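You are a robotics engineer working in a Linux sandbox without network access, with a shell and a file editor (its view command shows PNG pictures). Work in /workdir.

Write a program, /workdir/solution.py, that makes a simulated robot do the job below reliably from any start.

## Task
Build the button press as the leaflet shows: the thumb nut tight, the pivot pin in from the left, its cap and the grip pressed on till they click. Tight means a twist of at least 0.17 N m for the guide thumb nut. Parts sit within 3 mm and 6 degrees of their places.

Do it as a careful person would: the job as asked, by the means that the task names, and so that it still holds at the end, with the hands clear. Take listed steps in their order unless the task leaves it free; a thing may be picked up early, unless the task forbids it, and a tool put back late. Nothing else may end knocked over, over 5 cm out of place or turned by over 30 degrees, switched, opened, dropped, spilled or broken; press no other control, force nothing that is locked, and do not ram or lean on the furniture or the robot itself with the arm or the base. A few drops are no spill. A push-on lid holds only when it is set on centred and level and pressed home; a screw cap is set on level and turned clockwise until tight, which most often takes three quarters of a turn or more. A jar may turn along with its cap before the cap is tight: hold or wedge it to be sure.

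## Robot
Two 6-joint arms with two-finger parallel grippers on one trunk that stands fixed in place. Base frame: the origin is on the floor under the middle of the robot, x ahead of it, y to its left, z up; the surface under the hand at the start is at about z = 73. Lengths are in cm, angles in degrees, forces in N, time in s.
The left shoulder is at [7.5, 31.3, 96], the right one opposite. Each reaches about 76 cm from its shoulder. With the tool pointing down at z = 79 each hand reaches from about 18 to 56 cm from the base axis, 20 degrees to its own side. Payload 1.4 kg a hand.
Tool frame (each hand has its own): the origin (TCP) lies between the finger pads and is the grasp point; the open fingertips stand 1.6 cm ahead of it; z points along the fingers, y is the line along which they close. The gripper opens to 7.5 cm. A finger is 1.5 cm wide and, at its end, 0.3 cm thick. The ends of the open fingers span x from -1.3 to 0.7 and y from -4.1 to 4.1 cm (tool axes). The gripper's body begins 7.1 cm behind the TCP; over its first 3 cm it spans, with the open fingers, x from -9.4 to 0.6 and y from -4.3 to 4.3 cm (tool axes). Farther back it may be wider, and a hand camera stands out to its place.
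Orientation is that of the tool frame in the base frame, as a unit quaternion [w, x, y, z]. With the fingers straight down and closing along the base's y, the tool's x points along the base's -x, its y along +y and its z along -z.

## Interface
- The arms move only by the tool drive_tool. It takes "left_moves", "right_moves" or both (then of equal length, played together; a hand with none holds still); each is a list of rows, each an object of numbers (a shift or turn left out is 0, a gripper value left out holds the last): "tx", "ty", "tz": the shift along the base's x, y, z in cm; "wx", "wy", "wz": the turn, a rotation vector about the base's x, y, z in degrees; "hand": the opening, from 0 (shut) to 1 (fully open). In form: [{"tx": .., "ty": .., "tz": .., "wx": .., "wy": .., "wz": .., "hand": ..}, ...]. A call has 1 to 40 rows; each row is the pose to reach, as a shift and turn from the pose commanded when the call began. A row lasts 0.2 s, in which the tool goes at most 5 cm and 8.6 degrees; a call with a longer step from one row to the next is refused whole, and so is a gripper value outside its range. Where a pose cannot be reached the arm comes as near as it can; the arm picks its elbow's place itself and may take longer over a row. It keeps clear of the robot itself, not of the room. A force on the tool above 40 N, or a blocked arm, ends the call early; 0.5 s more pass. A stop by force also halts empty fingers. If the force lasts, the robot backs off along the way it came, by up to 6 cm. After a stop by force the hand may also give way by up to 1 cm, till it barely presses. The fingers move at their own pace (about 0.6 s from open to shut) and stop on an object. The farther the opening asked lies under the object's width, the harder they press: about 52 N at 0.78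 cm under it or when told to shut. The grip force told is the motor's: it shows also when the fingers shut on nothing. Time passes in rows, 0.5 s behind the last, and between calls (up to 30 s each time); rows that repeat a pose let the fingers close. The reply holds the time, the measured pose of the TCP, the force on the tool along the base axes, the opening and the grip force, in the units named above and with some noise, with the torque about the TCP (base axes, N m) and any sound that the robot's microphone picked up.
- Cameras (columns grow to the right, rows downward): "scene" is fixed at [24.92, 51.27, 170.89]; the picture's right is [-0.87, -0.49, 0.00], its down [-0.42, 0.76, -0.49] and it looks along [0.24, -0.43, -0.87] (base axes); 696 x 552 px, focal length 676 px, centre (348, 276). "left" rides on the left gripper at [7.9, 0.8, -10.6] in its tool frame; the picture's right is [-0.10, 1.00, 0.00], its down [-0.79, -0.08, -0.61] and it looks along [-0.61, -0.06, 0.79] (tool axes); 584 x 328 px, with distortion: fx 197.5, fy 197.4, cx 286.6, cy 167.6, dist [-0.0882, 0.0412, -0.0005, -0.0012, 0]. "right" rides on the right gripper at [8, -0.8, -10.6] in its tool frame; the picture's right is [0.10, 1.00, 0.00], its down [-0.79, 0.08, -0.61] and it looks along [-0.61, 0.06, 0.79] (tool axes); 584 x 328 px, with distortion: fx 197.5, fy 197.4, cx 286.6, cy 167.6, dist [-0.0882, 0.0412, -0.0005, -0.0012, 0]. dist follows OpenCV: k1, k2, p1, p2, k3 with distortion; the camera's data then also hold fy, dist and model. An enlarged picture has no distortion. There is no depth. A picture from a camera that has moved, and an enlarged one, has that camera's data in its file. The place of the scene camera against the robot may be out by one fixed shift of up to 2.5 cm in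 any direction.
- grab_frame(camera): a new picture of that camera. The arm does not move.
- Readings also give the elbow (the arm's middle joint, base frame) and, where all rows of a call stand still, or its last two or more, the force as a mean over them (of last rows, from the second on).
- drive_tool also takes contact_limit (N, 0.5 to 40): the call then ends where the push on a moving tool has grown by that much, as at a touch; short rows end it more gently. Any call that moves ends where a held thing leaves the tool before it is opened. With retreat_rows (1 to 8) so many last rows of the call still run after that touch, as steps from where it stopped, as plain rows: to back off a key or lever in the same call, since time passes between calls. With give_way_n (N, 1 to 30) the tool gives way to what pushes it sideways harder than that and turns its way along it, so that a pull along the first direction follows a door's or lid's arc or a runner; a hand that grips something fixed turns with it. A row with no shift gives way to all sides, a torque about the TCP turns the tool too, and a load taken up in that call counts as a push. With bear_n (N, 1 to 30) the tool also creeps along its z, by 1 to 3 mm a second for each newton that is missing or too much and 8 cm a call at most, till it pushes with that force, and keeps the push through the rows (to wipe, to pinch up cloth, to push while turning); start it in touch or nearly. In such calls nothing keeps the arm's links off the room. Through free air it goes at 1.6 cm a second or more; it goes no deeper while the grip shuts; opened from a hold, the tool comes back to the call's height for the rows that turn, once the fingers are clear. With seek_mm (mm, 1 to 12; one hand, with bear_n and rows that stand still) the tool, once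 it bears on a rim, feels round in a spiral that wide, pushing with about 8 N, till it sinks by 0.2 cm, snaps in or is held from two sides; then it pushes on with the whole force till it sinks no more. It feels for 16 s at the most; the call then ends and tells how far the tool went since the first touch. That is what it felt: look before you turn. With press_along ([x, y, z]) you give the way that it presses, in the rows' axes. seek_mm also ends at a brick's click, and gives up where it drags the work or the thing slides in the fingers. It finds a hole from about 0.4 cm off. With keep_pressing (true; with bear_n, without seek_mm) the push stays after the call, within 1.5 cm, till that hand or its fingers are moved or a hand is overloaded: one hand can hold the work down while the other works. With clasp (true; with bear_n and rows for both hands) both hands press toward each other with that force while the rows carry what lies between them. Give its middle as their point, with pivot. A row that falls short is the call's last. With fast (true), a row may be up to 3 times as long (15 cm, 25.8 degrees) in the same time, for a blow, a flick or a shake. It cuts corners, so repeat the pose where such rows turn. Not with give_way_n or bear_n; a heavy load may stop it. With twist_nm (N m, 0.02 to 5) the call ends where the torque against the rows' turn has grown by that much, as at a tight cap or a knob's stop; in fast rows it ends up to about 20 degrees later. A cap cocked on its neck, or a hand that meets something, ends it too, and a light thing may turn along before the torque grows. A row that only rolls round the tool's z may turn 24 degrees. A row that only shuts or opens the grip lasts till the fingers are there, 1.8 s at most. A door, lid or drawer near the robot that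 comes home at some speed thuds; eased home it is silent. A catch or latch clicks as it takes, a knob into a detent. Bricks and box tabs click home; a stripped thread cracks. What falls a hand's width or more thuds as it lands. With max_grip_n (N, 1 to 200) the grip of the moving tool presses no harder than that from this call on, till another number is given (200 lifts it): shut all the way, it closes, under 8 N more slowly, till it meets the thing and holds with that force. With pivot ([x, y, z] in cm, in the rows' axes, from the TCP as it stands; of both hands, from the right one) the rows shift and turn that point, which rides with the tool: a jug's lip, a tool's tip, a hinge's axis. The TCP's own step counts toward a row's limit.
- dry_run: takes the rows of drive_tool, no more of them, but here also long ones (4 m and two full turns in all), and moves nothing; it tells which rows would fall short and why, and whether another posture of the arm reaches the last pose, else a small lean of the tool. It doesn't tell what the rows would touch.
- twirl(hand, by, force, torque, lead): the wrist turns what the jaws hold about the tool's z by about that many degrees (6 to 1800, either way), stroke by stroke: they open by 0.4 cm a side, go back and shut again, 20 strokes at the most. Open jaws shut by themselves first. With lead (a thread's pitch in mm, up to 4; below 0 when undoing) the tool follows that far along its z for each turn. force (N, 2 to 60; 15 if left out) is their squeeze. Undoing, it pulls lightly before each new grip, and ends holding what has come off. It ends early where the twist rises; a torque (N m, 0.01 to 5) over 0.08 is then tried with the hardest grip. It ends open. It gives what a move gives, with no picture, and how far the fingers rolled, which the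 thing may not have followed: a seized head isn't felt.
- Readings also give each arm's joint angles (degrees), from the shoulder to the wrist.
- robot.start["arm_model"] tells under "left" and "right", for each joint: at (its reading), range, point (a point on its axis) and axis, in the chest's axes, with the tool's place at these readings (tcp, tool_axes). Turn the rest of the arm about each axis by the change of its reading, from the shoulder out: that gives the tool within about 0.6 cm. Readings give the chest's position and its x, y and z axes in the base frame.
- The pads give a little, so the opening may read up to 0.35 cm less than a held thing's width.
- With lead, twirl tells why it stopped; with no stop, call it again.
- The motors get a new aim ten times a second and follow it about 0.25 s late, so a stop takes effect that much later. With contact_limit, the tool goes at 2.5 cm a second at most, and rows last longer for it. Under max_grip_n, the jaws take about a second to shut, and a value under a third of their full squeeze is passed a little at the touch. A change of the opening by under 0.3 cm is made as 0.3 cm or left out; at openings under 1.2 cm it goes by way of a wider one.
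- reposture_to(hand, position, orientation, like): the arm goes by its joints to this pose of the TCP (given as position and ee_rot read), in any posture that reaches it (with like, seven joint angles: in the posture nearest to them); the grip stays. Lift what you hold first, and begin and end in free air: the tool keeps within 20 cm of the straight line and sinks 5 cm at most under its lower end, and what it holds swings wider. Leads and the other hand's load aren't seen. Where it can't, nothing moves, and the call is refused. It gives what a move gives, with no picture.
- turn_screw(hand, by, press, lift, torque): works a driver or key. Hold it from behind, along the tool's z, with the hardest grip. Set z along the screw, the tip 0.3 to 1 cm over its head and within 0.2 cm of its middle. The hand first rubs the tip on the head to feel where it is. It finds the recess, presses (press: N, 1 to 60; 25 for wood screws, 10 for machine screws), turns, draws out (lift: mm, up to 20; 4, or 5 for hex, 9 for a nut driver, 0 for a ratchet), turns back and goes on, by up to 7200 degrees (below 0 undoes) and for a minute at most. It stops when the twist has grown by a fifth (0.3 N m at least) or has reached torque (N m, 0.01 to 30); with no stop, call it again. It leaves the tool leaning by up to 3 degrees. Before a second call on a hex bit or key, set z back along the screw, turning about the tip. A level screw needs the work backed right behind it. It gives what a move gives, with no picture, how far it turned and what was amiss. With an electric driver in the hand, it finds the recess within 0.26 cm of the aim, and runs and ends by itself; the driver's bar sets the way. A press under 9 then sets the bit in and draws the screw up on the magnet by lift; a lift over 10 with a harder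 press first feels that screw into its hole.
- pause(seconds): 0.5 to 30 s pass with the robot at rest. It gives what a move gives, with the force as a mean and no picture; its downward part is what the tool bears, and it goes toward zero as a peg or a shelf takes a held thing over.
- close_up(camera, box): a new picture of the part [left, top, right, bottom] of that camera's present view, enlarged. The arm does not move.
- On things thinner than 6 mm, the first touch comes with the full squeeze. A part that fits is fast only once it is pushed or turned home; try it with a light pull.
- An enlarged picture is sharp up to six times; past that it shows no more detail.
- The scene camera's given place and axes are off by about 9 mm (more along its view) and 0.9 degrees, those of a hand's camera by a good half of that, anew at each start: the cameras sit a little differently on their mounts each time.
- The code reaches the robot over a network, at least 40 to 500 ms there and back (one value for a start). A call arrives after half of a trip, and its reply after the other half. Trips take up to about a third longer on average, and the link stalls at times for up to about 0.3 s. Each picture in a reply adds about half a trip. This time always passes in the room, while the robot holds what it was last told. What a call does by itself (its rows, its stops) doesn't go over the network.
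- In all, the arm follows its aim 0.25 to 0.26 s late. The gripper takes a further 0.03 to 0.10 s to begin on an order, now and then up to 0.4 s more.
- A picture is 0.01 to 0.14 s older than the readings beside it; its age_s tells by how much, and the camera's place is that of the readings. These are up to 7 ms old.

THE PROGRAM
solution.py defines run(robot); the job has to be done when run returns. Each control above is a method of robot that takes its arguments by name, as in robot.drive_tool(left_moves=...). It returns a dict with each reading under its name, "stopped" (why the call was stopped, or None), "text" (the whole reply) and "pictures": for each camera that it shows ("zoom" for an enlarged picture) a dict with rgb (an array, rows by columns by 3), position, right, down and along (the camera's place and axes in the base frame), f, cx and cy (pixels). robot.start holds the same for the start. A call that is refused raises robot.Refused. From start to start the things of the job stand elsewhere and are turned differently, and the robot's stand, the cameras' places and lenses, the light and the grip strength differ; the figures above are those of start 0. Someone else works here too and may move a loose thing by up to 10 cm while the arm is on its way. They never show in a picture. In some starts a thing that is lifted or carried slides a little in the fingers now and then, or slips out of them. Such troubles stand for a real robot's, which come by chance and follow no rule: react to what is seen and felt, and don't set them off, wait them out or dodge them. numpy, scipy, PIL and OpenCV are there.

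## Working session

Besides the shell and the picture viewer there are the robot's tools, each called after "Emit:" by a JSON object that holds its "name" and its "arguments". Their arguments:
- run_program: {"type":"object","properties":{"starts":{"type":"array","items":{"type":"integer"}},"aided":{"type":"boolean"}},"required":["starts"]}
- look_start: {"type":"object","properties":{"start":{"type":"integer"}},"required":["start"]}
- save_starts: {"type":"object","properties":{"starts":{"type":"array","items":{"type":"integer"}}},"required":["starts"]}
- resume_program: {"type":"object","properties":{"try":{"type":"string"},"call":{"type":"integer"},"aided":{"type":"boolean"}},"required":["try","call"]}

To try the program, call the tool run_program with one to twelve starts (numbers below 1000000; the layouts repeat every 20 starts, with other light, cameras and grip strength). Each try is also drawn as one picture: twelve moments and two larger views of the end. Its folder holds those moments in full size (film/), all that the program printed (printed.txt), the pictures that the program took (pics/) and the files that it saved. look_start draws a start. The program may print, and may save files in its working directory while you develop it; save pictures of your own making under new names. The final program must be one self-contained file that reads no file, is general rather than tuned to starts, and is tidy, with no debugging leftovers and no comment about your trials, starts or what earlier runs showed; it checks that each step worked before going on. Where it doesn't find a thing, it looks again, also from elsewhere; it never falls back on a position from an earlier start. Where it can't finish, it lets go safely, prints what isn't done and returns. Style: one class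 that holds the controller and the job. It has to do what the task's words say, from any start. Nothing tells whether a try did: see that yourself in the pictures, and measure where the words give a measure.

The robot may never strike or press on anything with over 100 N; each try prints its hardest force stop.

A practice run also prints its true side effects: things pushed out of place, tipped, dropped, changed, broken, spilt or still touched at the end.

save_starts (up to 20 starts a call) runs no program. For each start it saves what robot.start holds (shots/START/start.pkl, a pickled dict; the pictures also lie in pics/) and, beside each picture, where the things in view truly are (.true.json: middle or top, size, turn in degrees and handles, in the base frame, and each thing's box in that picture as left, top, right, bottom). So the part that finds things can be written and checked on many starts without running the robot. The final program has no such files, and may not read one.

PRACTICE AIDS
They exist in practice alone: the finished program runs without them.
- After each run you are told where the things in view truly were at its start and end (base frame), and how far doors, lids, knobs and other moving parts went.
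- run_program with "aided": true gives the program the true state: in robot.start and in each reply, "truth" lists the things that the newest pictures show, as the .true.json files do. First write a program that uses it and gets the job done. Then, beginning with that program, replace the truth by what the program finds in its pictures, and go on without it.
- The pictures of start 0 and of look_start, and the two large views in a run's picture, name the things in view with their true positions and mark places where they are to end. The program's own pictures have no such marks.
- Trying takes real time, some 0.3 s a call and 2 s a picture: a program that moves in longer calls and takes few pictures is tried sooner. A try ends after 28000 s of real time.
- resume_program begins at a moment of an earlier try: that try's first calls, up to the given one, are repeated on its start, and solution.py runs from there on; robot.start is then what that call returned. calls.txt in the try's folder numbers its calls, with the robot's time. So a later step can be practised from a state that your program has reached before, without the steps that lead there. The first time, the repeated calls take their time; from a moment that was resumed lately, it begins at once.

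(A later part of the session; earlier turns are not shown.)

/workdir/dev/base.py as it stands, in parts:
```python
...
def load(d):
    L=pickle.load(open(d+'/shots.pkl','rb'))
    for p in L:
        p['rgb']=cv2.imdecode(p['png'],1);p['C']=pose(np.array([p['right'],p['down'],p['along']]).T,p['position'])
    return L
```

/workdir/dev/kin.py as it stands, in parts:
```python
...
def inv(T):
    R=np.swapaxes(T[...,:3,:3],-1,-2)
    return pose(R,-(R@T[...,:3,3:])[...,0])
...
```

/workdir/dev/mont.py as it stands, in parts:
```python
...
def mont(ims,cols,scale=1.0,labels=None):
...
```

```bash
cd /workdir; cat dev/kin.py; cat dev/base.py
```

```text
import numpy as np
from scipy.spatial.transform import Rotation as Rot
np.set_printoptions(precision=2,suppress=True,linewidth=170)
SIDE={'left':1,'right':-1}
LO=np.array([-148,-88,2,-88,-88,-118.]);HI=np.array([148,118,175,88,88,118.])
FLIP=np.diag([-1.,1,-1])
def rot(ax,deg):
    a=np.radians(np.asarray(deg,float));c,s=np.cos(a),np.sin(a)
    M=np.zeros(a.shape+(3,3));i,j=(ax+1)%3,(ax+2)%3
    M[...,ax,ax]=1;M[...,i,i]=c;M[...,j,j]=c;M[...,i,j]=-s;M[...,j,i]=s
    return M
def pose(R=None,p=(0,0,0)):
    R=np.eye(3) if R is None else np.asarray(R);p=np.asarray(p,float)
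    T=np.zeros(np.broadcast_shapes(R.shape[:-2],p.shape[:-1])+(4,4));T[...,:3,:3]=R;T[...,:3,3]=p;T[...,3,3]=1
    return T
def inv(T):
    R=np.swapaxes(T[...,:3,:3],-1,-2)
    return pose(R,-(R@T[...,:3,3:])[...,0])
def ap(T,P): return np.asarray(P,float)@T[:3,:3].T+T[:3,3]
def rv(R): return np.degrees(Rot.from_matrix(R).as_rotvec())
def fromrv(v): return Rot.from_rotvec(np.radians(v)).as_matrix()
def fk(h,q,all=False):
    q=np.asarray(q,float);a=np.radians(q)
    out=np.stack([np.cos(a[...,0]),np.sin(a[...,0]),0*a[...,0]],-1);up=np.array([0,0,1.])
    def d(t): return np.sin(t)[...,None]*out+np.cos(t)[...,None]*up
    S=np.array([6,30*SIDE[h],96.])+2*out
    E=S+26.4*d(a[...,1])
    J=E+25.224*d(a[...,1]+a[...,2]-np.radians(13.761))
    ph=a[...,1]+a[...,2]+a[...,3]
    W=J+7.4*d(ph)
    R=rot(2,q[...,0])@rot(1,np.degrees(ph)-180)@rot(0,q[...,4])@rot(2,q[...,5])@FLIP
    T=pose(R,W+4.4*R[...,:,0]+16.63*R[...,:,2])
    return (T,S,E,J,W) if all else T
def ik(h,T):
    R=T[...,:3,:3];W=T[...,:3,3]-4.4*R[...,:,0]-16.63*R[...,:,2]-[6,30*SIDE[h],96]
    a1=np.degrees(np.arctan2(W[...,1],W[...,0]))
    M=rot(2,-a1)@R@FLIP
    a5=-np.arcsin(np.clip(M[...,1,2],-1,1));b=np.arctan2(M[...,0,2],M[...,2,2]);a6=np.arctan2(M[...,1,0],M[...,1,1])
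    r=np.hypot(W[...,0],W[...,1])-2+7.4*np.sin(b);z=W[...,2]+7.4*np.cos(b)
    c=(r*r+z*z-26.4**2-25.224**2)/(2*26.4*25.224)
    e=np.arccos(np.clip(c,-1,1))
    a2=np.degrees(np.arctan2(r,z)-np.arctan2(25.224*np.sin(e),26.4+25.224*np.cos(e)))
    a3=np.degrees(e)+13.761
    q=np.stack([a1,a2,a3,np.degrees(b)+180-a2-a3,np.degrees(a5),np.degrees(a6)],-1)
    m=np.minimum(q-LO,HI-q).min(-1)
    m=np.minimum(m,np.where(c>1,-100*(c-1)-1,np.degrees(e)-15))
    return q,m
def qread(h,j):
    s=SIDE[h];return np.array([-s*j[0],j[1],j[3],j[4],s*(j[5]-90),s*j[6]])
def jac(h,q):
    """6x6: [m, rad] per rad"""
    T,S,E,J,W=fk(h,q,True);p=T[:3,3]
    Rz=rot(2,q[0]);y=Rz[:,1];R4=Rz@rot(1,q[1]+q[2]+q[3]-180)
    ax=[np.array([0,0,1.]),y,y,y,R4[:,0],-T[:3,2]];pt=[np.array([6,30*SIDE[h],96.]),S,E,J,W,W]
    return np.array([np.r_[np.cross(a,p-o)/100,a] for a,o in zip(ax,pt)]).T
KP=np.array([80,80,80,10,10,10.])
def tool(p,yaw,tilt,roll=0): return pose(rot(2,yaw)@rot(1,-tilt)@rot(2,roll)@FLIP,p)
def loaded(h,T,F,at=(0,0,0)):
    q,_=ik(h,T);w=np.r_[F,np.cross(T[:3,:3]@at,F)/100]
    return fk(h,q+np.degrees(jac(h,q).T@w/KP))
from kin import *
import pickle,time,cv2
class Base:
    def __init__(s,robot):
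        s.r=robot;s.log=[];s.T={};s.cmd={};s.gap={};s.F={};s.q={};s.truth={};s.take(robot.start);s.shots=[]
        s.cmd={h:s.T[h].copy() for h in SIDE}
        s.raw=dict(robot.start['pictures'])
    def take(s,r):
        s.last=r
        for t in r.get('truth',[]) or []: s.truth[t['name']]=t
        for h in SIDE:
            if h+'_position' in r:
                s.T[h]=pose(Rot.from_quat(np.roll(r[h+'_ee_rot'],-1)).as_matrix(),r[h+'_position'])
                s.gap[h]=r[h+'_finger_gap'];s.F[h]=np.array(r.get(h+'_mean force',r[h+'_ft_force']));s.q[h]=qread(h,r[h+'_joint angles'])
        return r
    def extra(s,r):
        return [l for l in r['text'].split('\n') if not l.startswith(('left_','right_','chest','t:')) and 'joints allow' not in l and 'stops so far' not in l]
    def rows(s,h,Ts,hand=None,**k):
        for i in range(0,len(Ts),40):
            C=s.cmd[h];rows=[]
            for T in Ts[i:i+40]:
                d=T[:3,3]-C[:3,3];w=rv(T[:3,:3]@C[:3,:3].T)
                row=dict(zip(['tx','ty','tz','wx','wy','wz'],map(float,np.r_[d,w])))
                if hand is not None: row['hand']=hand
                rows.append(row)
            r=s.take(s.r.drive_tool(**{h+'_moves':rows},**k));s.cmd[h]=T.copy()
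            s.log.append(dict(h=h,cmd=T.copy(),T=s.T[h].copy(),q=s.q[h].copy(),F=s.F[h].copy(),M=np.array(r[h+'_torque']),E=np.array(r[h+'_elbow']),t=r['t'],stopped=r['stopped']))
            e=s.extra(r)
            if e: print('  !',h,[x[:150] for x in e])
            if r['stopped']:
                s.cmd[h]=s.T[h].copy();break
        return r
    def line(s,h,T,step=2.5,ang=6,hold=0,**k):
        C=s.cmd[h];d=T[:3,3]-C[:3,3];w=rv(T[:3,:3]@C[:3,:3].T)
        n=int(max(1,np.ceil(np.linalg.norm(d)/step),np.ceil(np.linalg.norm(w)/ang)))
        return s.rows(h,[pose(fromrv(w*f)@C[:3,:3],C[:3,3]+d*f) for f in np.arange(1,n+1)/n]+[T]*hold,**k)
    def joint(s,h,qs,**k):
        q0,_=ik(h,s.cmd[h]);Ts=[]
        for q in np.atleast_2d(qs):
            n=1
            while True:
                P=fk(h,q0+np.linspace(0,1,n+1)[:,None]*(q-q0))
                if np.linalg.norm(np.diff(P[:,:3,3],axis=0),axis=1).max()<4.5 and np.linalg.norm(rv(P[1:,:3,:3]@np.swapaxes(P[:-1,:3,:3],1,2)),axis=1).max()<8: break
                n+=1
            Ts+=list(P[1:]);q0=q
        return s.rows(h,Ts,**k)
    def err(s,h,T):
        return np.r_[T[:3,3]-s.T[h][:3,3],rv(T[:3,:3]@s.T[h][:3,:3].T)]
    def zoom(s,cam,P,rad,tag=''):
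        c=s.raw[cam] if cam=='scene' else None
        if cam=='scene':
            C=pose(np.array([c['right'],c['down'],c['along']]).T,c['position'])
        else:
            c=s.raw[cam];C0=pose(np.array([c['right'],c['down'],c['along']]).T,c['position'])
            st=s.r.start;T0=pose(Rot.from_quat(np.roll(st[cam+'_ee_rot'],-1)).as_matrix(),st[cam+'_position'])
            C=s.T[cam]@inv(T0)@C0
        p=ap(inv(C),P);H,W=c['rgb'].shape[:2]
        u,v=c['cx']+c['f']*p[0]/p[2],c['cy']+c['f']*p[1]/p[2]
        hh=max(H/12,c['f']*rad/p[2]);ww=hh*W/H
        hh,ww=min(hh,H/2),min(ww,W/2)
        u=np.clip(u,ww,W-ww);v=np.clip(v,hh,H-hh)
        return s.snap(cam,[u-ww,v-hh,u+ww,v+hh],tag)
    def snap(s,cam,box=None,tag=''):
        r=s.r.grab_frame(camera=cam) if box is None else s.r.close_up(camera=cam,box=[int(round(x)) for x in box])
        for t in r.get('truth',[]) or []: s.truth[t['name']]=t
        p=dict(r['pictures'][cam if box is None else 'zoom']);p.update(cam=cam,tag=tag,T={h:s.T[h].copy() for h in SIDE},gap=dict(s.gap),truth=dict(s.truth),q=dict(s.q))
        s.shots.append(p);return p
    def save(s):
        pickle.dump(s.log,open('log.pkl','wb'))
        for p in s.shots:
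            if 'rgb' in p: p['png']=cv2.imencode('.png',p['rgb'])[1]
        pickle.dump([{k:v for k,v in p.items() if k!='rgb'} for p in s.shots],open('shots.pkl','wb'))
def load(d):
    L=pickle.load(open(d+'/shots.pkl','rb'))
    for p in L:
        p['rgb']=cv2.imdecode(p['png'],1);p['C']=pose(np.array([p['right'],p['down'],p['along']]).T,p['position'])
    return L
```

```bash
cd /workdir; cat dev/vis.py; cat dev/geom.py
```

```text
from kin import *
import cv2
FACES=16
def unit(v):
    v=np.asarray(v,float);return v/np.maximum(np.linalg.norm(v,axis=-1,keepdims=True),1e-12)
def along(z,at=(0,0,0)):
    z=unit(z);x=unit(np.cross([0,1,0] if abs(z[1])<.9 else [0,0,-1],z))
    return pose(np.array([x,np.cross(z,x),z]).T,at)
EMPTY=dict(edge=np.zeros((0,6)),cone=np.zeros((0,9)),solid=np.zeros((0,FACES+2,4)))
def join(*ms): return {k:np.concatenate([EMPTY[k]]+[m[k] for m in ms if k in m]) for k in EMPTY}
def moved(T,m):
    m=join(m);R=T[:3,:3];n=m['solid'][...,:3]@R.T
    return dict(edge=np.c_[ap(T,m['edge'][:,:3]),m['edge'][:,3:]@R.T],cone=np.c_[ap(T,m['cone'][:,:3]),m['cone'][:,3:6]@R.T,m['cone'][:,6:]],
        solid=np.concatenate([n,m['solid'][...,3:]+(n@T[:3,3])[...,None]],-1))
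def wire(pts,step=.25):
    out=[]
    for a,b in zip(np.array(pts[:-1],float),np.array(pts[1:],float)):
        n=max(1,round(np.linalg.norm(b-a)/step))
        out.append(np.c_[a+(np.arange(n)[:,None]+.5)/n*(b-a),np.tile(unit(b-a),(n,1))])
    return dict(edge=np.vstack(out))
def ring(r,at,axis=(0,0,1),step=.12):
    a=np.linspace(0,2*np.pi,max(16,round(2*np.pi*r/step)),endpoint=False)
    return moved(along(axis,at),dict(edge=np.c_[r*np.cos(a),r*np.sin(a),0*a,-np.sin(a),np.cos(a),0*a]))
def planes(rows):
    rows=np.array(rows,float);rows/=np.linalg.norm(rows[:,:3],axis=1)[:,None]
    return dict(solid=rows[np.arange(FACES+2)%len(rows)][None])
def hull(pts):
    from scipy.spatial import ConvexHull
    return planes(np.unique(ConvexHull(pts).equations.round(4),axis=0)*[1,1,1,-1])
def block(x,y,z): return planes([(-1,0,0,-x[0]),(1,0,0,x[1]),(0,-1,0,-y[0]),(0,1,0,y[1]),(0,0,-1,-z[0]),(0,0,1,z[1])])
def box(x,y,z,step=.25):
    loop=[(x[0],y[0]),(x[1],y[0]),(x[1],y[1]),(x[0],y[1]),(x[0],y[0])]
    return join(block(x,y,z),*[wire([(*p,h) for p in loop],step) for h in z],*[wire([(*p,h) for h in z],step) for p in loop[:4]])
def rod(a,b,r):
    a,b=np.array(a,float),np.array(b,float)
    return dict(cone=np.r_[a,unit(b-a),r,r,np.linalg.norm(b-a)][None])
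def lathe(profile,at=(0,0,0),axis=(0,0,1),rings=True):
    parts=[ring(r,(0,0,z)) for r,z in profile if rings and r>0]
    a=np.linspace(0,2*np.pi,FACES,endpoint=False)
    for (r0,z0),(r1,z1) in zip(profile,profile[1:]):
        if z1>z0:
            k=(r1-r0)/(z1-z0);c=np.cos(np.pi/FACES)
            parts+=[dict(cone=np.array([[0,0,z0,0,0,1,r0,r1,z1-z0]])),planes([(np.cos(t),np.sin(t),-k*c,(r0-k*z0)*c) for t in a]+[(0,0,-1,-z0),(0,0,1,z1)])]
    return moved(along(axis,at),join(*parts))
def hidden(P,eye,solid,grow=-.015):
    if not len(solid) or not len(P): return np.zeros(len(P),bool)
    n=solid[...,:3].reshape(-1,3).astype(np.float32);P=P.astype(np.float32)
    gap=(solid[...,3].ravel()+grow).astype(np.float32)-P@n.T;rate=(np.float32(eye)-P)@n.T
    t=(gap/np.where(np.abs(rate)<1e-9,np.float32(1e-9),rate)).reshape(len(P),len(solid),-1);rate=rate.reshape(t.shape)
    return (np.where(rate<=-1e-9,t,0).max(2)<np.where(rate>-1e-9,t,1).min(2)).any(1)
def view(p,C=None):
    img=cv2.GaussianBlur(np.log(p['rgb'].astype(np.float32)+25),(0,0),1.0)
    gx,gy=cv2.Sobel(img,-1,1,0,scale=1/8),cv2.Sobel(img,-1,0,1,scale=1/8)
    S=np.dstack([(gx*gx).sum(2),(gx*gy).sum(2),(gy*gy).sum(2)])
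    C=pose(np.array([p['right'],p['down'],p['along']]).T,p['position']) if C is None else C
    return dict(C=C,f=p['f'],c=np.array([p['cx'],p['cy']])-.5,S=S,size=np.array(img.shape[1::-1]),rgb=p['rgb'],floor=max(.002,1.5*float(np.sqrt(np.percentile(S[::3,::3,0]+S[::3,::3,2],40)))))
def proj(v,P):
    c=ap(inv(v['C']),P);return v['c']+v['f']*c[...,:2]/np.maximum(c[...,2:],.5)
def contour(m,eye):
    E=[m['edge']]
    for *oa,r0,r1,h in m['cone']:
        o,a=np.array(oa[:3]),np.array(oa[3:]);d=eye-o;side=d-a*(d@a);c=(r0+(r1-r0)/h*(d@a))/np.linalg.norm(side)
        if abs(c)<1:
            f=np.linspace(0,1,2*max(1,round(h/(.1 if h<3 else .25)))+1)[1::2,None]
            for sg in (-1,1):
                u=unit(side)*c+sg*np.sqrt(1-c*c)*np.cross(a,unit(side));g=a*h+u*(r1-r0)
                E.append(np.c_[o+u*r0+f*g,np.tile(unit(g),(len(f),1))])
    return np.vstack(E)
def outline(m,T,v,cover=None,border=3):
    eye=ap(inv(T),v['C'][:3,3]);E=contour(m,eye);uv=proj(v,ap(T,E[:,:3]))
    E=E[((uv>border)&(uv<v['size']-1-border)).all(1)&((ap(T,E[:,:3])-v['C'][:3,3])@v['C'][:3,2]>2)]
    E=E[np.abs((unit(eye-E[:,:3])*E[:,3:]).sum(1))<.97]
    E=E[~hidden(E[:,:3],eye,m['solid'])]
    if cover is not None: E=E[~hidden(ap(T,E[:,:3]),v['C'][:3,3],cover['solid'],.03)]
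    return E
def normals(v,T,E):
    uv=proj(v,ap(T,E[:,:3]));t=unit(proj(v,ap(T,E[:,:3]+.01*E[:,3:]))-uv)
    return uv,np.c_[-t[:,1],t[:,0]]
def response(S,nx,ny):
    across=S[...,0]*nx*nx+2*S[...,1]*nx*ny+S[...,2]*ny*ny
    return np.sqrt(np.maximum(3*across-2*(S[...,0]+S[...,2]),0))
def strength(v,r):
    r=np.maximum(r-v['floor']*.7,0);return r/(r+2.5*v['floor'])
def peaks(v,uv,n,reach):
    d=np.arange(-reach-1,reach+2.)
    grid=(uv[:,None]+n[:,None]*d[:,None]).astype(np.float32);t=np.c_[n[:,1],-n[:,0]].astype(np.float32)[:,None]
    S=sum(cv2.remap(v['S'],grid+k*t,None,cv2.INTER_LINEAR) for k in (-2,0,2))/3
    r=response(S,n[:,:1],n[:,1:]);a,b,c=r[:,:-2],r[:,1:-1],r[:,2:]
    top=(b>=a)&(b>c)
    return d[1:-1]+np.where(top,.5*(a-c)/np.minimum(a-2*b+c,-1e-9),0),np.where(top,strength(v,b),0)
def nudge(T,d): return T@pose(fromrv(d[3:]),d[:3])
def fit(m,T,views,sigma,prior=None,cover=None,widths=(4,2,1),full=False):
    prior=T if prior is None else prior;W=np.diag(1/np.asarray(sigma,float)**2);score=0;count=0;H=W
    for w in widths:
        sets=[]
        for v in views:
            E=outline(m,T,v,cover)
            if len(E):
                uv,n=normals(v,T,E);sets.append((v,E,uv,n,*peaks(v,uv,n,int(2.5*w+2))))
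        if not sets: return T,0.,0,W
        for it in range(4):
            D=inv(prior)@T;H=W.copy();g=-W@np.r_[D[:3,3],rv(D[:3,:3])];sc=[]
            for v,E,uv,n,off,st in sets:
                M=inv(v['C'])@T;c=ap(M,E[:,:3]);e=off-((proj(v,ap(T,E[:,:3]))-uv)*n).sum(1)[:,None]
                like=st*np.exp(-.5*(e/w)**2);k=like.argmax(1);i=np.arange(len(k));e,like=e[i,k],like[i,k]
                Jt=(np.c_[n,-(n*c[:,:2]).sum(1)/c[:,2]]*v['f']/c[:,2:])@M[:3,:3]
                J=np.c_[Jt,np.radians(np.cross(E[:,:3],Jt))];wt=like/w**2*.3
                H+=J.T@(J*wt[:,None]);g+=J.T@(wt*e);sc.append(like)
            T=nudge(T,np.linalg.solve(H,g))
    sc=np.concatenate(sc)
    return T,float(sc.mean()),len(sc),H
def channels(v,k):
    if ('maps',k) not in v:
        a=np.arange(8)*np.pi/8;ker=np.ones((k+1,k+1),np.uint8)
        raw=[strength(v,response(v['S'],np.float32(np.cos(t)),np.float32(np.sin(t)))) for t in a]
        v['maps',k]=[cv2.dilate(r,ker)[::k,::k] if k>1 else r for r in raw]
    return v['maps',k]
def sweep(m,T,v,reach,cover=None,k=2,most=200):
    E=outline(m,T,v,cover,border=-reach//2);E=E[::len(E)//most+1];R=reach//k
    total=np.zeros((2*R+1,2*R+1),np.float32)
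    if len(E)<10: return total
    uv,n=normals(v,T,E);maps=channels(v,k);h,w=maps[0].shape
    for (x,y),b in zip(np.round(uv/k).astype(int),np.round(np.arctan2(n[:,1],n[:,0])*8/np.pi).astype(int)%8):
        x0,x1,y0,y1=max(x-R,0),min(x+R+1,w),max(y-R,0),min(y+R+1,h)
        if x1>x0 and y1>y0: total[y0-y+R:y1-y+R,x0-x+R:x1-x+R]+=maps[b][y0:y1,x0:x1]
    return total/len(E)
def search(m,Ts,v,reach,sigma,cover=None,k=2,keep=4,mid=(0,0,0)):
    c=[]
    for T in Ts:
        S=sweep(m,T,v,reach,cover,k);R=len(S)//2
        top=np.argwhere((S==cv2.dilate(S,np.ones((5,5))))&(S>.75*S.max()))
        for y,x in top[np.argsort(-S[tuple(top.T)])[:keep]]:
            p=ap(T,mid);d=ap(inv(v['C']),p);T1=T.copy();T1[:3,3]+=v['C'][:3,:2]@[x-R,y-R]*k*d[2]/v['f']
            c.append((S[y,x],T1,T))
    c.sort(key=lambda a:-a[0])
    out=[fit(m,T1,[v],sigma,T0,cover,widths=(1.5*k,2,1)) for _,T1,T0 in c[:keep]]
    return max(out,key=lambda o:o[1]) if out else (Ts[0],0.,0,None)
def draw(img,v,m,T,cover=None,col=(0,255,255),z=1):
    E=outline(m,T,v,cover)
    for u in proj(v,ap(T,E[:,:3])): cv2.circle(img,tuple(np.round(((u+.5)*z-.5)*16).astype(int)),12,col,-1,cv2.LINE_AA,4)
    return img
from vis import *
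FP=dict(pl=-4.5,pr=10,pf=-3.5,pb=13.0,pz=5.7,wz=3.5,w=1.95,nf=-2.1,nt=17.5,nb=14.5,ci=.9,cf=3.62,cb=7.38,top=24.2,py=5.5,pzz=22.85,sx=6.64,sz=7.8,dx=8.83,dz=6.65,bz=21.7,bf=4.35,coly=7.25,colb=12.5,rb=1.04,rd=.64,rp=.44,rs=.25,rw=.3,wl=-9,wr=12.5,wf=-6,wb=14.5,wr_=.3,cr=.5,colz=13.5,w0=0)
def frame(g=FP):
    globals().update(g)
    parts=[box((pl,pr),(pf,pb),(wz,pz)),block((wl+.05,wr-.05),(wf+.05,wb-.05),(w0+.2,wz-.06)),
      block((-w,w),(nf,cb),(nb,nt)),wire([(-w,cf,nt),(-w,nf,nt),(w,nf,nt),(w,cf,nt)]),wire([(-w,coly-.5,nb),(-w,nf,nb),(w,nf,nb),(w,coly-.5,nb)]),
      wire([(-w,nf,nb),(-w,nf,nt)]),wire([(w,nf,nb),(w,nf,nt)]),
      block((-ci,ci),(bf,cb),(nt,bz)),wire([(-ci,bf,bz),(ci,bf,bz),(ci,cb,bz),(-ci,cb,bz),(-ci,bf,bz)]),
      hull([(x,y,z) for x in(-w+.1,w-.1) for y,z in[(coly+.1,pz),(colb-.1,pz),(colb-.4,colz),(9.8,nt-.7),(coly+.1,nt)]]),
      ring(rb,(0,0,nt)),ring(rd,(0,0,pz)),lathe([(rs,pz),(rs,sz)],(sx,0,0)),lathe([(rw,pz),(rw,dz)],(dx,0,0))]
    for s in(-1,1):
        x=sorted((s*ci,s*w));loop=[(x[0],cf),(x[1],cf),(x[1],cb),(x[0],cb),(x[0],cf)]
        parts+=[block(x,(cf,cb),(nt,top)),wire([(*p,top) for p in loop]),wire([(x[0],cf,nt),(x[1],cf,nt)]),wire([(s*w,cf,nt),(s*w,cf,top)]),wire([(s*ci,cf,nt),(s*ci,cf,top)]),wire([(s*w,cb,nt),(s*w,cb,top)]),wire([(s*ci,cb,bz),(s*ci,cb,top)]),
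          ring(rp,(s*w,py,pzz),(1,0,0)),ring(rp,(s*ci,py,pzz),(1,0,0)),rod((s*(w-cr),coly+cr,pz+.5),(s*(w-cr),coly+cr,12),cr)]
    r=wr_;loop=[(wl+r,wf+r),(wr-r,wf+r),(wr-r,wb-r),(wl+r,wb-r),(wl+r,wf+r)]
    parts+=[rod((*a,wz-r),(*b,wz-r),r) for a,b in zip(loop,loop[1:])]+[rod((*a,w0+r),(*b,w0+r),r) for a,b in zip(loop,loop[1:])]
    return join(*parts)
def frame_truth(t): return pose(rot(2,t['yaw']),[*t['centre'][:2],73])@pose(None,[-1.75,-4.25,0])

PP={'lower die':dict(rs=.6,z1=1.1,r=1.2,z2=2.53,rt=1.03,h=2.7,rd=.85),
'guide bush':dict(r0=.9,c0=.1,rs=1.0,z1=3.0,r=1.4,z2=3.52,rt=1.32,h=3.6,rc=.8,rb=.64,zb=3.44),
'return spring':dict(r=1.08,ri=.8,h=2.3,z0=.1,rm=.95),
'press ram':dict(r0=.5,c0=.1,rs=.6,z1=9.0,r=1.3,z2=9.9,rt=1.2,h=10),
'pivot pin':dict(rs=.4,z1=5.0,r=1.0,z2=6.3,rt=.9,h=6.4),
'pivot cap':dict(r=1.0,z1=1.05,rg=.95,z2=1.5,rt=.75,h=1.7),
'guide thumb nut':dict(rs=.7,z1=.7,r=1.23,z2=1.8,rt=1.15,h=1.9,rc=.4,rb=.3),
'edge guide':dict(x0=-3.45,x1=3.45,w=2.2,t=.5,xf=-2.75,h=2.2,a=.4,b=2.6,ra=.38,rb=.38),
'lever grip':dict(r=1.1,z1=4.0,r2=1.55,z2=4.8,r3=1.65,z3=5.6,r4=1.35,z4=6.6,r5=.55,h=7.2,rb=.6),
'press lever':dict(w=.8,t=1.0,z0=-9.4,z1=.3,r=.5,z2=9.2,r3=.35,z3=9.4,zh=-7.5,rh=.44,yh=0)}
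def part(n,g):
    globals().update(g)
    if n=='lower die': return join(lathe([(r,z1),(r,z2),(rt,h)]),ring(rd,(0,0,h)))
    if n=='guide bush': return join(lathe([(r0,0),(rs,c0),(rs,z1)]),lathe([(r,z1),(r,z2),(rt,h)]),ring(rc,(0,0,h)))
    if n=='return spring': return join(lathe([(r,z0),(r,h)]),ring(ri,(0,0,h+.01)))
    if n=='press ram': return lathe([(r0,0),(rs,c0),(rs,z1),(r,z1),(r,z2),(rt,h)])
    if n=='pivot pin': return lathe([(rs,2.4),(rs,z1),(r,z1),(r,z2),(rt,h)])
    if n=='pivot cap': return lathe([(r,0),(r,z1),(rg,z1),(rg,z2),(rt,h)])
    if n=='guide thumb nut': return join(lathe([(rs,0),(rs,z1),(r,z1),(r,z2),(rt,h)]),ring(rc,(0,0,h)))
    if n=='edge guide': return join(box((x0,x1),(-w,w),(0,t),.15),box((x0,xf),(-w,w),(t,h),.15),ring(ra,(a,0,t)),ring(rb,(b,0,t)))
    if n=='lever grip': return join(lathe([(r,0),(r,z1),(r2,z2),(r3,z3),(r4,z4),(r5,h)]),ring(rb,(0,0,0)))
    if n=='press lever': return join(box((-w,w),(-t,t),(z0,z1),.2),lathe([(r,z1),(r,z2),(r3,z3)]),ring(rh,(w,yh,zh),(1,0,0)),ring(rh,(-w,yh,zh),(1,0,0)))
def fingers(gap):
    parts=[]
    for s in(-1,1):
        g=gap/2
        parts+=[hull([(x,s*(g+y),z) for x,y,z in[(.65,0,1.6),(.65,.35,1.6),(-.6,0,1.6),(-.6,.35,1.6),(.65,0,-1.4),(.65,.85,-1.4),(-3.4,0,-1.4),(-3.4,.85,-1.4)]]),
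           hull([(x,s*(g+y),z) for x,y,z in[(.65,0,-1.4),(.65,.85,-1.4),(-3.4,0,-1.4),(-3.4,.85,-1.4),(.65,0,-7),(.65,3.4,-7),(-9,0,-7),(-9,3,-7)]])]
    return join(*parts,block((-9.4,.6),(-4.3,4.3),(-10,-7)))
```

```bash
cd /workdir; cat solution.py; cat dev/mont.py; cat dev/ba.py; ls runs; ls start0/pics; ls shots/0 shots/0/pics
```

```text
import sys; sys.path.insert(0,'/workdir/dev')
from base import *
from geom import *
def run(robot):
    s=Base(robot);h='right'
    s.joint(h,[[s.q[h][0],-20,100,50,0,0]])
    eye=s.raw['scene']['position'];p=np.array([52,-14,108.])
    for hand in (1,0):
      for roll in (0,90,-90):
        T=tool(p,20,105,roll);s.joint(h,[ik(h,T)[0]],hand=hand);s.line(h,T,hold=2)
        s.zoom('scene',ap(T,(-2,0,-12)),19,f'g{roll}');s.zoom('scene',ap(T,(-3,0,-3)),1,f'f{roll}')
    F=frame_truth(s.truth['press frame'])
    for hand in (1,.66,.33,0):
        s.line(h,T,hold=3,hand=hand);s.snap(h,[190,110,390,222],'fing');s.snap(h,[0,0,584,328],'fingw')
    s.joint(h,[[0,-20,100,50,0,0]])
    rng=np.random.default_rng(1)
    for h in SIDE:
      n=0
      while n<22:
        c=ap(F,(0,4,12));yaw=rng.uniform(-70,70)-25*SIDE[h];tilt=rng.uniform(25,80);roll=rng.uniform(-80,80)
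        T=tool([0,0,0],yaw,tilt,roll);look=T[:3,:3]@[-.61,0,.79];T[:3,3]=c-look*rng.uniform(20,30)+rng.normal(size=3)*2
        q,m=ik(h,T);P=ap(T,[(0,0,2),(9,0,-11),(-9,0,-7)])
        if m<4 or P[:,2].min()<(101 if np.hypot(*(P[:,:2]-c[:2]).T).min()<16 else 88) or P[:,0].min()<24 or T[1,3]*SIDE[h]<-15: continue
        n+=1;up=q.copy();up[1]-=15;q0=s.q[h].copy();q0[1]-=15;up[3]=min(up[3],70);q0[3]=min(q0[3],70)
        s.joint(h,[q0,up,q]);s.line(h,T,hold=1);s.zoom(h,c,13,'frame')
      s.joint(h,[[s.q[h][0],-20,100,50,0,0],[60*SIDE[h],-20,100,50,0,0]])
    s.save()
#!/usr/bin/env python3
"""mont.py out cols scale files..."""
import sys,cv2,numpy as np,os
def mont(ims,cols,scale=1.0,labels=None):
    ims=[cv2.resize(i,None,fx=scale,fy=scale,interpolation=cv2.INTER_AREA if scale<1 else cv2.INTER_CUBIC) for i in ims]
    h=max(i.shape[0] for i in ims); w=max(i.shape[1] for i in ims)
    rows=(len(ims)+cols-1)//cols
    out=np.zeros((rows*h,cols*w,3),np.uint8)
    for k,i in enumerate(ims):
        y,x=k//cols*h,k%cols*w
        out[y:y+i.shape[0],x:x+i.shape[1]]=i
        if labels: cv2.putText(out,labels[k],(x+3,y+14),0,0.45,(0,255,255),1,cv2.LINE_AA)
    return out
if __name__=='__main__':
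    fs=sys.argv[4:]
    cv2.imwrite(sys.argv[1],mont([cv2.imread(f) for f in fs],int(sys.argv[2]),float(sys.argv[3]),[os.path.basename(f)[:-4] for f in fs]))
from vis import *
from scipy.spatial import cKDTree
def bundle(build,par,free,groups,sigma,widths=(3,2,1.5,1,1,1),ps=.3):
    """groups: list of dict(T,views,cover). returns par"""
    par=dict(par);p0=dict(par);n=len(free)
    for g in groups: g.setdefault('prior',g['T'].copy())
    for w in widths:
        m=build(par);ms=[build({**par,k:par[k]+1e-4}) for k in free]
        N=n+6*len(groups);H=np.zeros((N,N));G=np.zeros(N);sc=[]
        H[:n,:n]=np.eye(n)/ps**2;G[:n]=[(p0[k]-par[k])/ps**2 for k in free]
        for gi,g in enumerate(groups):
            T=g['T'];idx=np.r_[:n,n+6*gi:n+6*gi+6];W=1/np.asarray(g.get('sigma',sigma),float)**2;D=inv(g['prior'])@T
            H[idx[n:],idx[n:]]+=W;G[idx[n:]]-=W*np.r_[D[:3,3],rv(D[:3,:3])];s=[]
            for v in g['views']:
                E=outline(m,T,v,g.get('cover'))
                if len(E)<5: continue
                eye=ap(inv(T),v['C'][:3,3]);A=contour(m,eye);ii=cKDTree(A).query(E)[1]
                uv,nn=normals(v,T,E);off,st=peaks(v,uv,nn,int(2.5*w+2));like=st*np.exp(-.5*(off/w)**2);k=like.argmax(1);i=np.arange(len(k));e,like=off[i,k],like[i,k]
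                M=inv(v['C'])@T;c=ap(M,E[:,:3]);Jt=(np.c_[nn,-(nn*c[:,:2]).sum(1)/c[:,2]]*v['f']/c[:,2:])@M[:3,:3]
                Jp=[]
                for mm in ms:
                    B=contour(mm,eye);jj=ii if len(B)==len(A) else cKDTree(B).query(E)[1]
                    Jp.append(np.clip((B[jj,:3]-E[:,:3])/1e-4,-2,2).__mul__(Jt).sum(1))
                J=np.c_[np.array(Jp).T.reshape(len(E),n),Jt,np.radians(np.cross(E[:,:3],Jt))];wt=like/w**2*.3
                H[np.ix_(idx,idx)]+=J.T@(J*wt[:,None]);G[idx]+=J.T@(wt*e);s+=list(like)
            g['score']=np.mean(s) if s else 0
        d=np.linalg.solve(H,G)
        for k,x in zip(free,d): par[k]+=x
        for gi,g in enumerate(groups): g['T']=nudge(g['T'],d[n+6*gi:n+6*gi+6])
    sd=np.sqrt(np.diag(np.linalg.inv(H)))
    print(' '.join(f'{k}={par[k]:.3f}({s:.3f})' for k,s in zip(free,sd)));print('scores',np.array([g['score'] for g in groups]))
    return par
001_start0
003_start1
004_start0
005_start0
005_start10
005_start16
006_start0
007_start0
008_start8
009_start8
010_start11
010_start12
010_start15
010_start18
010_start4
010_start9
011_start4
000_left.json
000_left.png
000_right.json
000_right.png
000_scene.json
000_scene.png
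shots/0:
pics
start.pkl

shots/0/pics:
000_left.json
000_left.png
000_left.true.json
000_right.json
000_right.png
000_right.true.json
000_scene.json
000_scene.png
000_scene.true.json
```

View /workdir/start0/pics/000_scene.png

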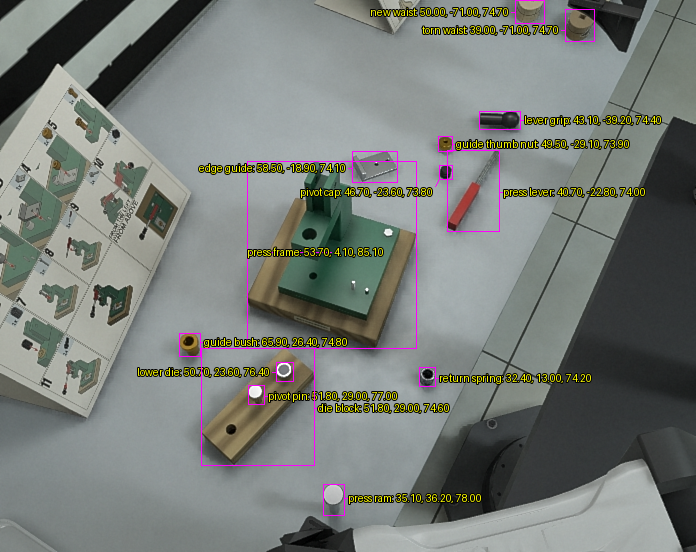

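```bash
cd /workdir; ls runs/*/ | head -80; python - <<'E'
import sys; sys.path.insert(0,'dev')
from base import *
from mont import mont
L=load('runs/010_start12')
print([p['tag'] for p in L])
cv2.imwrite('/tmp/a.png',mont([p['rgb'][...,::-1] for p in L][:16],4,.5,[p['tag'] for p in L]))
E
```

```text
runs/001_start0/:
calls.txt
film
film.png
pics
printed.txt
solution.py

runs/003_start1/:
calls.txt
film
film.png
pics
printed.txt
solution.py

runs/004_start0/:
calls.txt
film
film.png
pics
printed.txt
solution.py

runs/005_start0/:
calls.txt
film
film.png
pics
printed.txt
shots.pkl
solution.py

runs/005_start10/:
calls.txt
film
film.png
pics
printed.txt
shots.pkl
solution.py

runs/005_start16/:
calls.txt
film
film.png
pics
printed.txt
shots.pkl
solution.py

runs/006_start0/:
calls.txt
film
film.png
pics
printed.txt
shots.pkl
solution.py

runs/007_start0/:
calls.txt
film
film.png
log.pkl
pics
printed.txt
shots.pkl
solution.py

runs/008_start8/:
calls.txt
film
film.png
log.pkl
pics
printed.txt
shots.pkl
solution.py

['all', 'frame', 'frame_part', 'frame_part', 'frame_part', 'lower die', 'guide bush', 'return spring', 'press ram', 'press lever', 'pivot pin', 'edge guide', 'pivot cap', 'lever grip', 'guide thumb nut', 'die block']
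```

View /tmp/a.png

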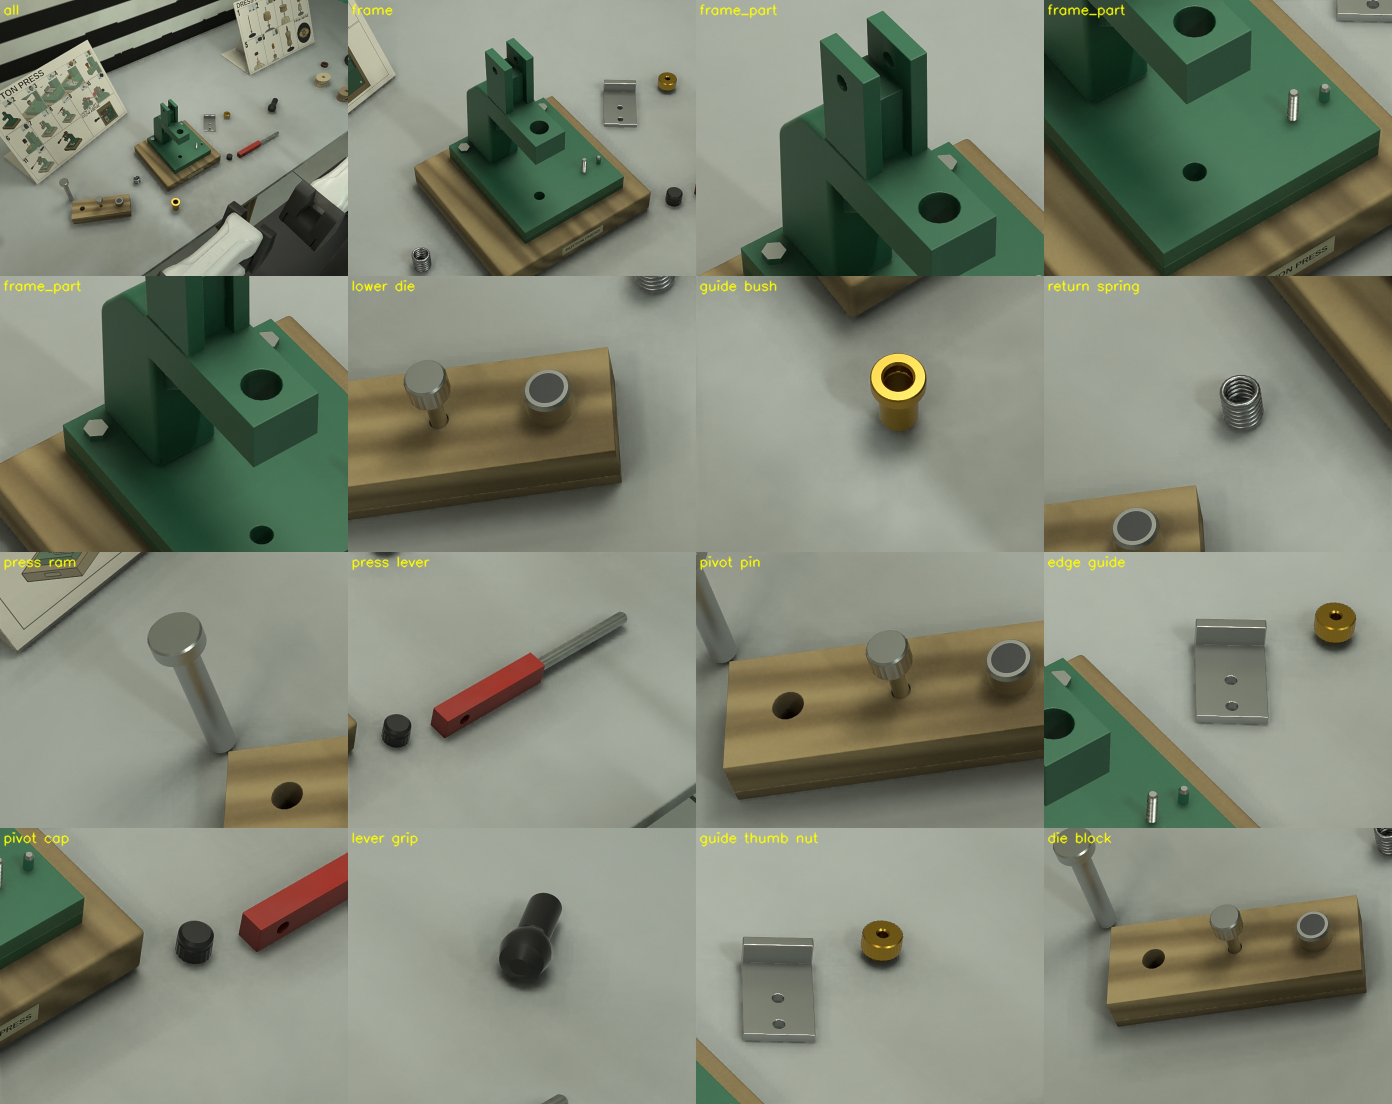

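```bash
cd /workdir; cat > /tmp/k.py <<'E'
import sys; sys.path.insert(0,'dev')
from base import *
from scipy.optimize import least_squares
D=pickle.load(open('/tmp/D.pkl','rb'))
print(type(D),len(D),D[0].keys() if isinstance(D,list) else D.keys())
for d in D[:3]: print(d['h'],d['sc'],np.sqrt(np.diag(np.linalg.inv(d['H']))))
print(np.array([d['sc'] for d in D]))
E
python /tmp/k.py
```

```text
<class 'list'> 44 dict_keys(['h', 'T', 'C0', 'C', 'sc', 'H', 'F'])
left 0.6332885603209099 [0.02 0.03 0.02 0.11 0.08 0.13]
left 0.2180823999205423 [0.02 0.05 0.03 0.19 0.13 0.18]
left 0.6272671684541271 [0.04 0.02 0.01 0.08 0.12 0.12]
[0.63 0.22 0.63 0.31 0.71 0.63 0.62 0.65 0.62 0.69 0.71 0.62 0.25 0.61 0.25 0.72 0.23 0.68 0.65 0.67 0.63 0.67 0.7  0.64 0.64 0.57 0.59 0.66 0.52 0.55 0.68 0.52 0.51
 0.64 0.52 0.61 0.53 0.54 0.51 0.61 0.54 0.54 0.56 0.58]
```

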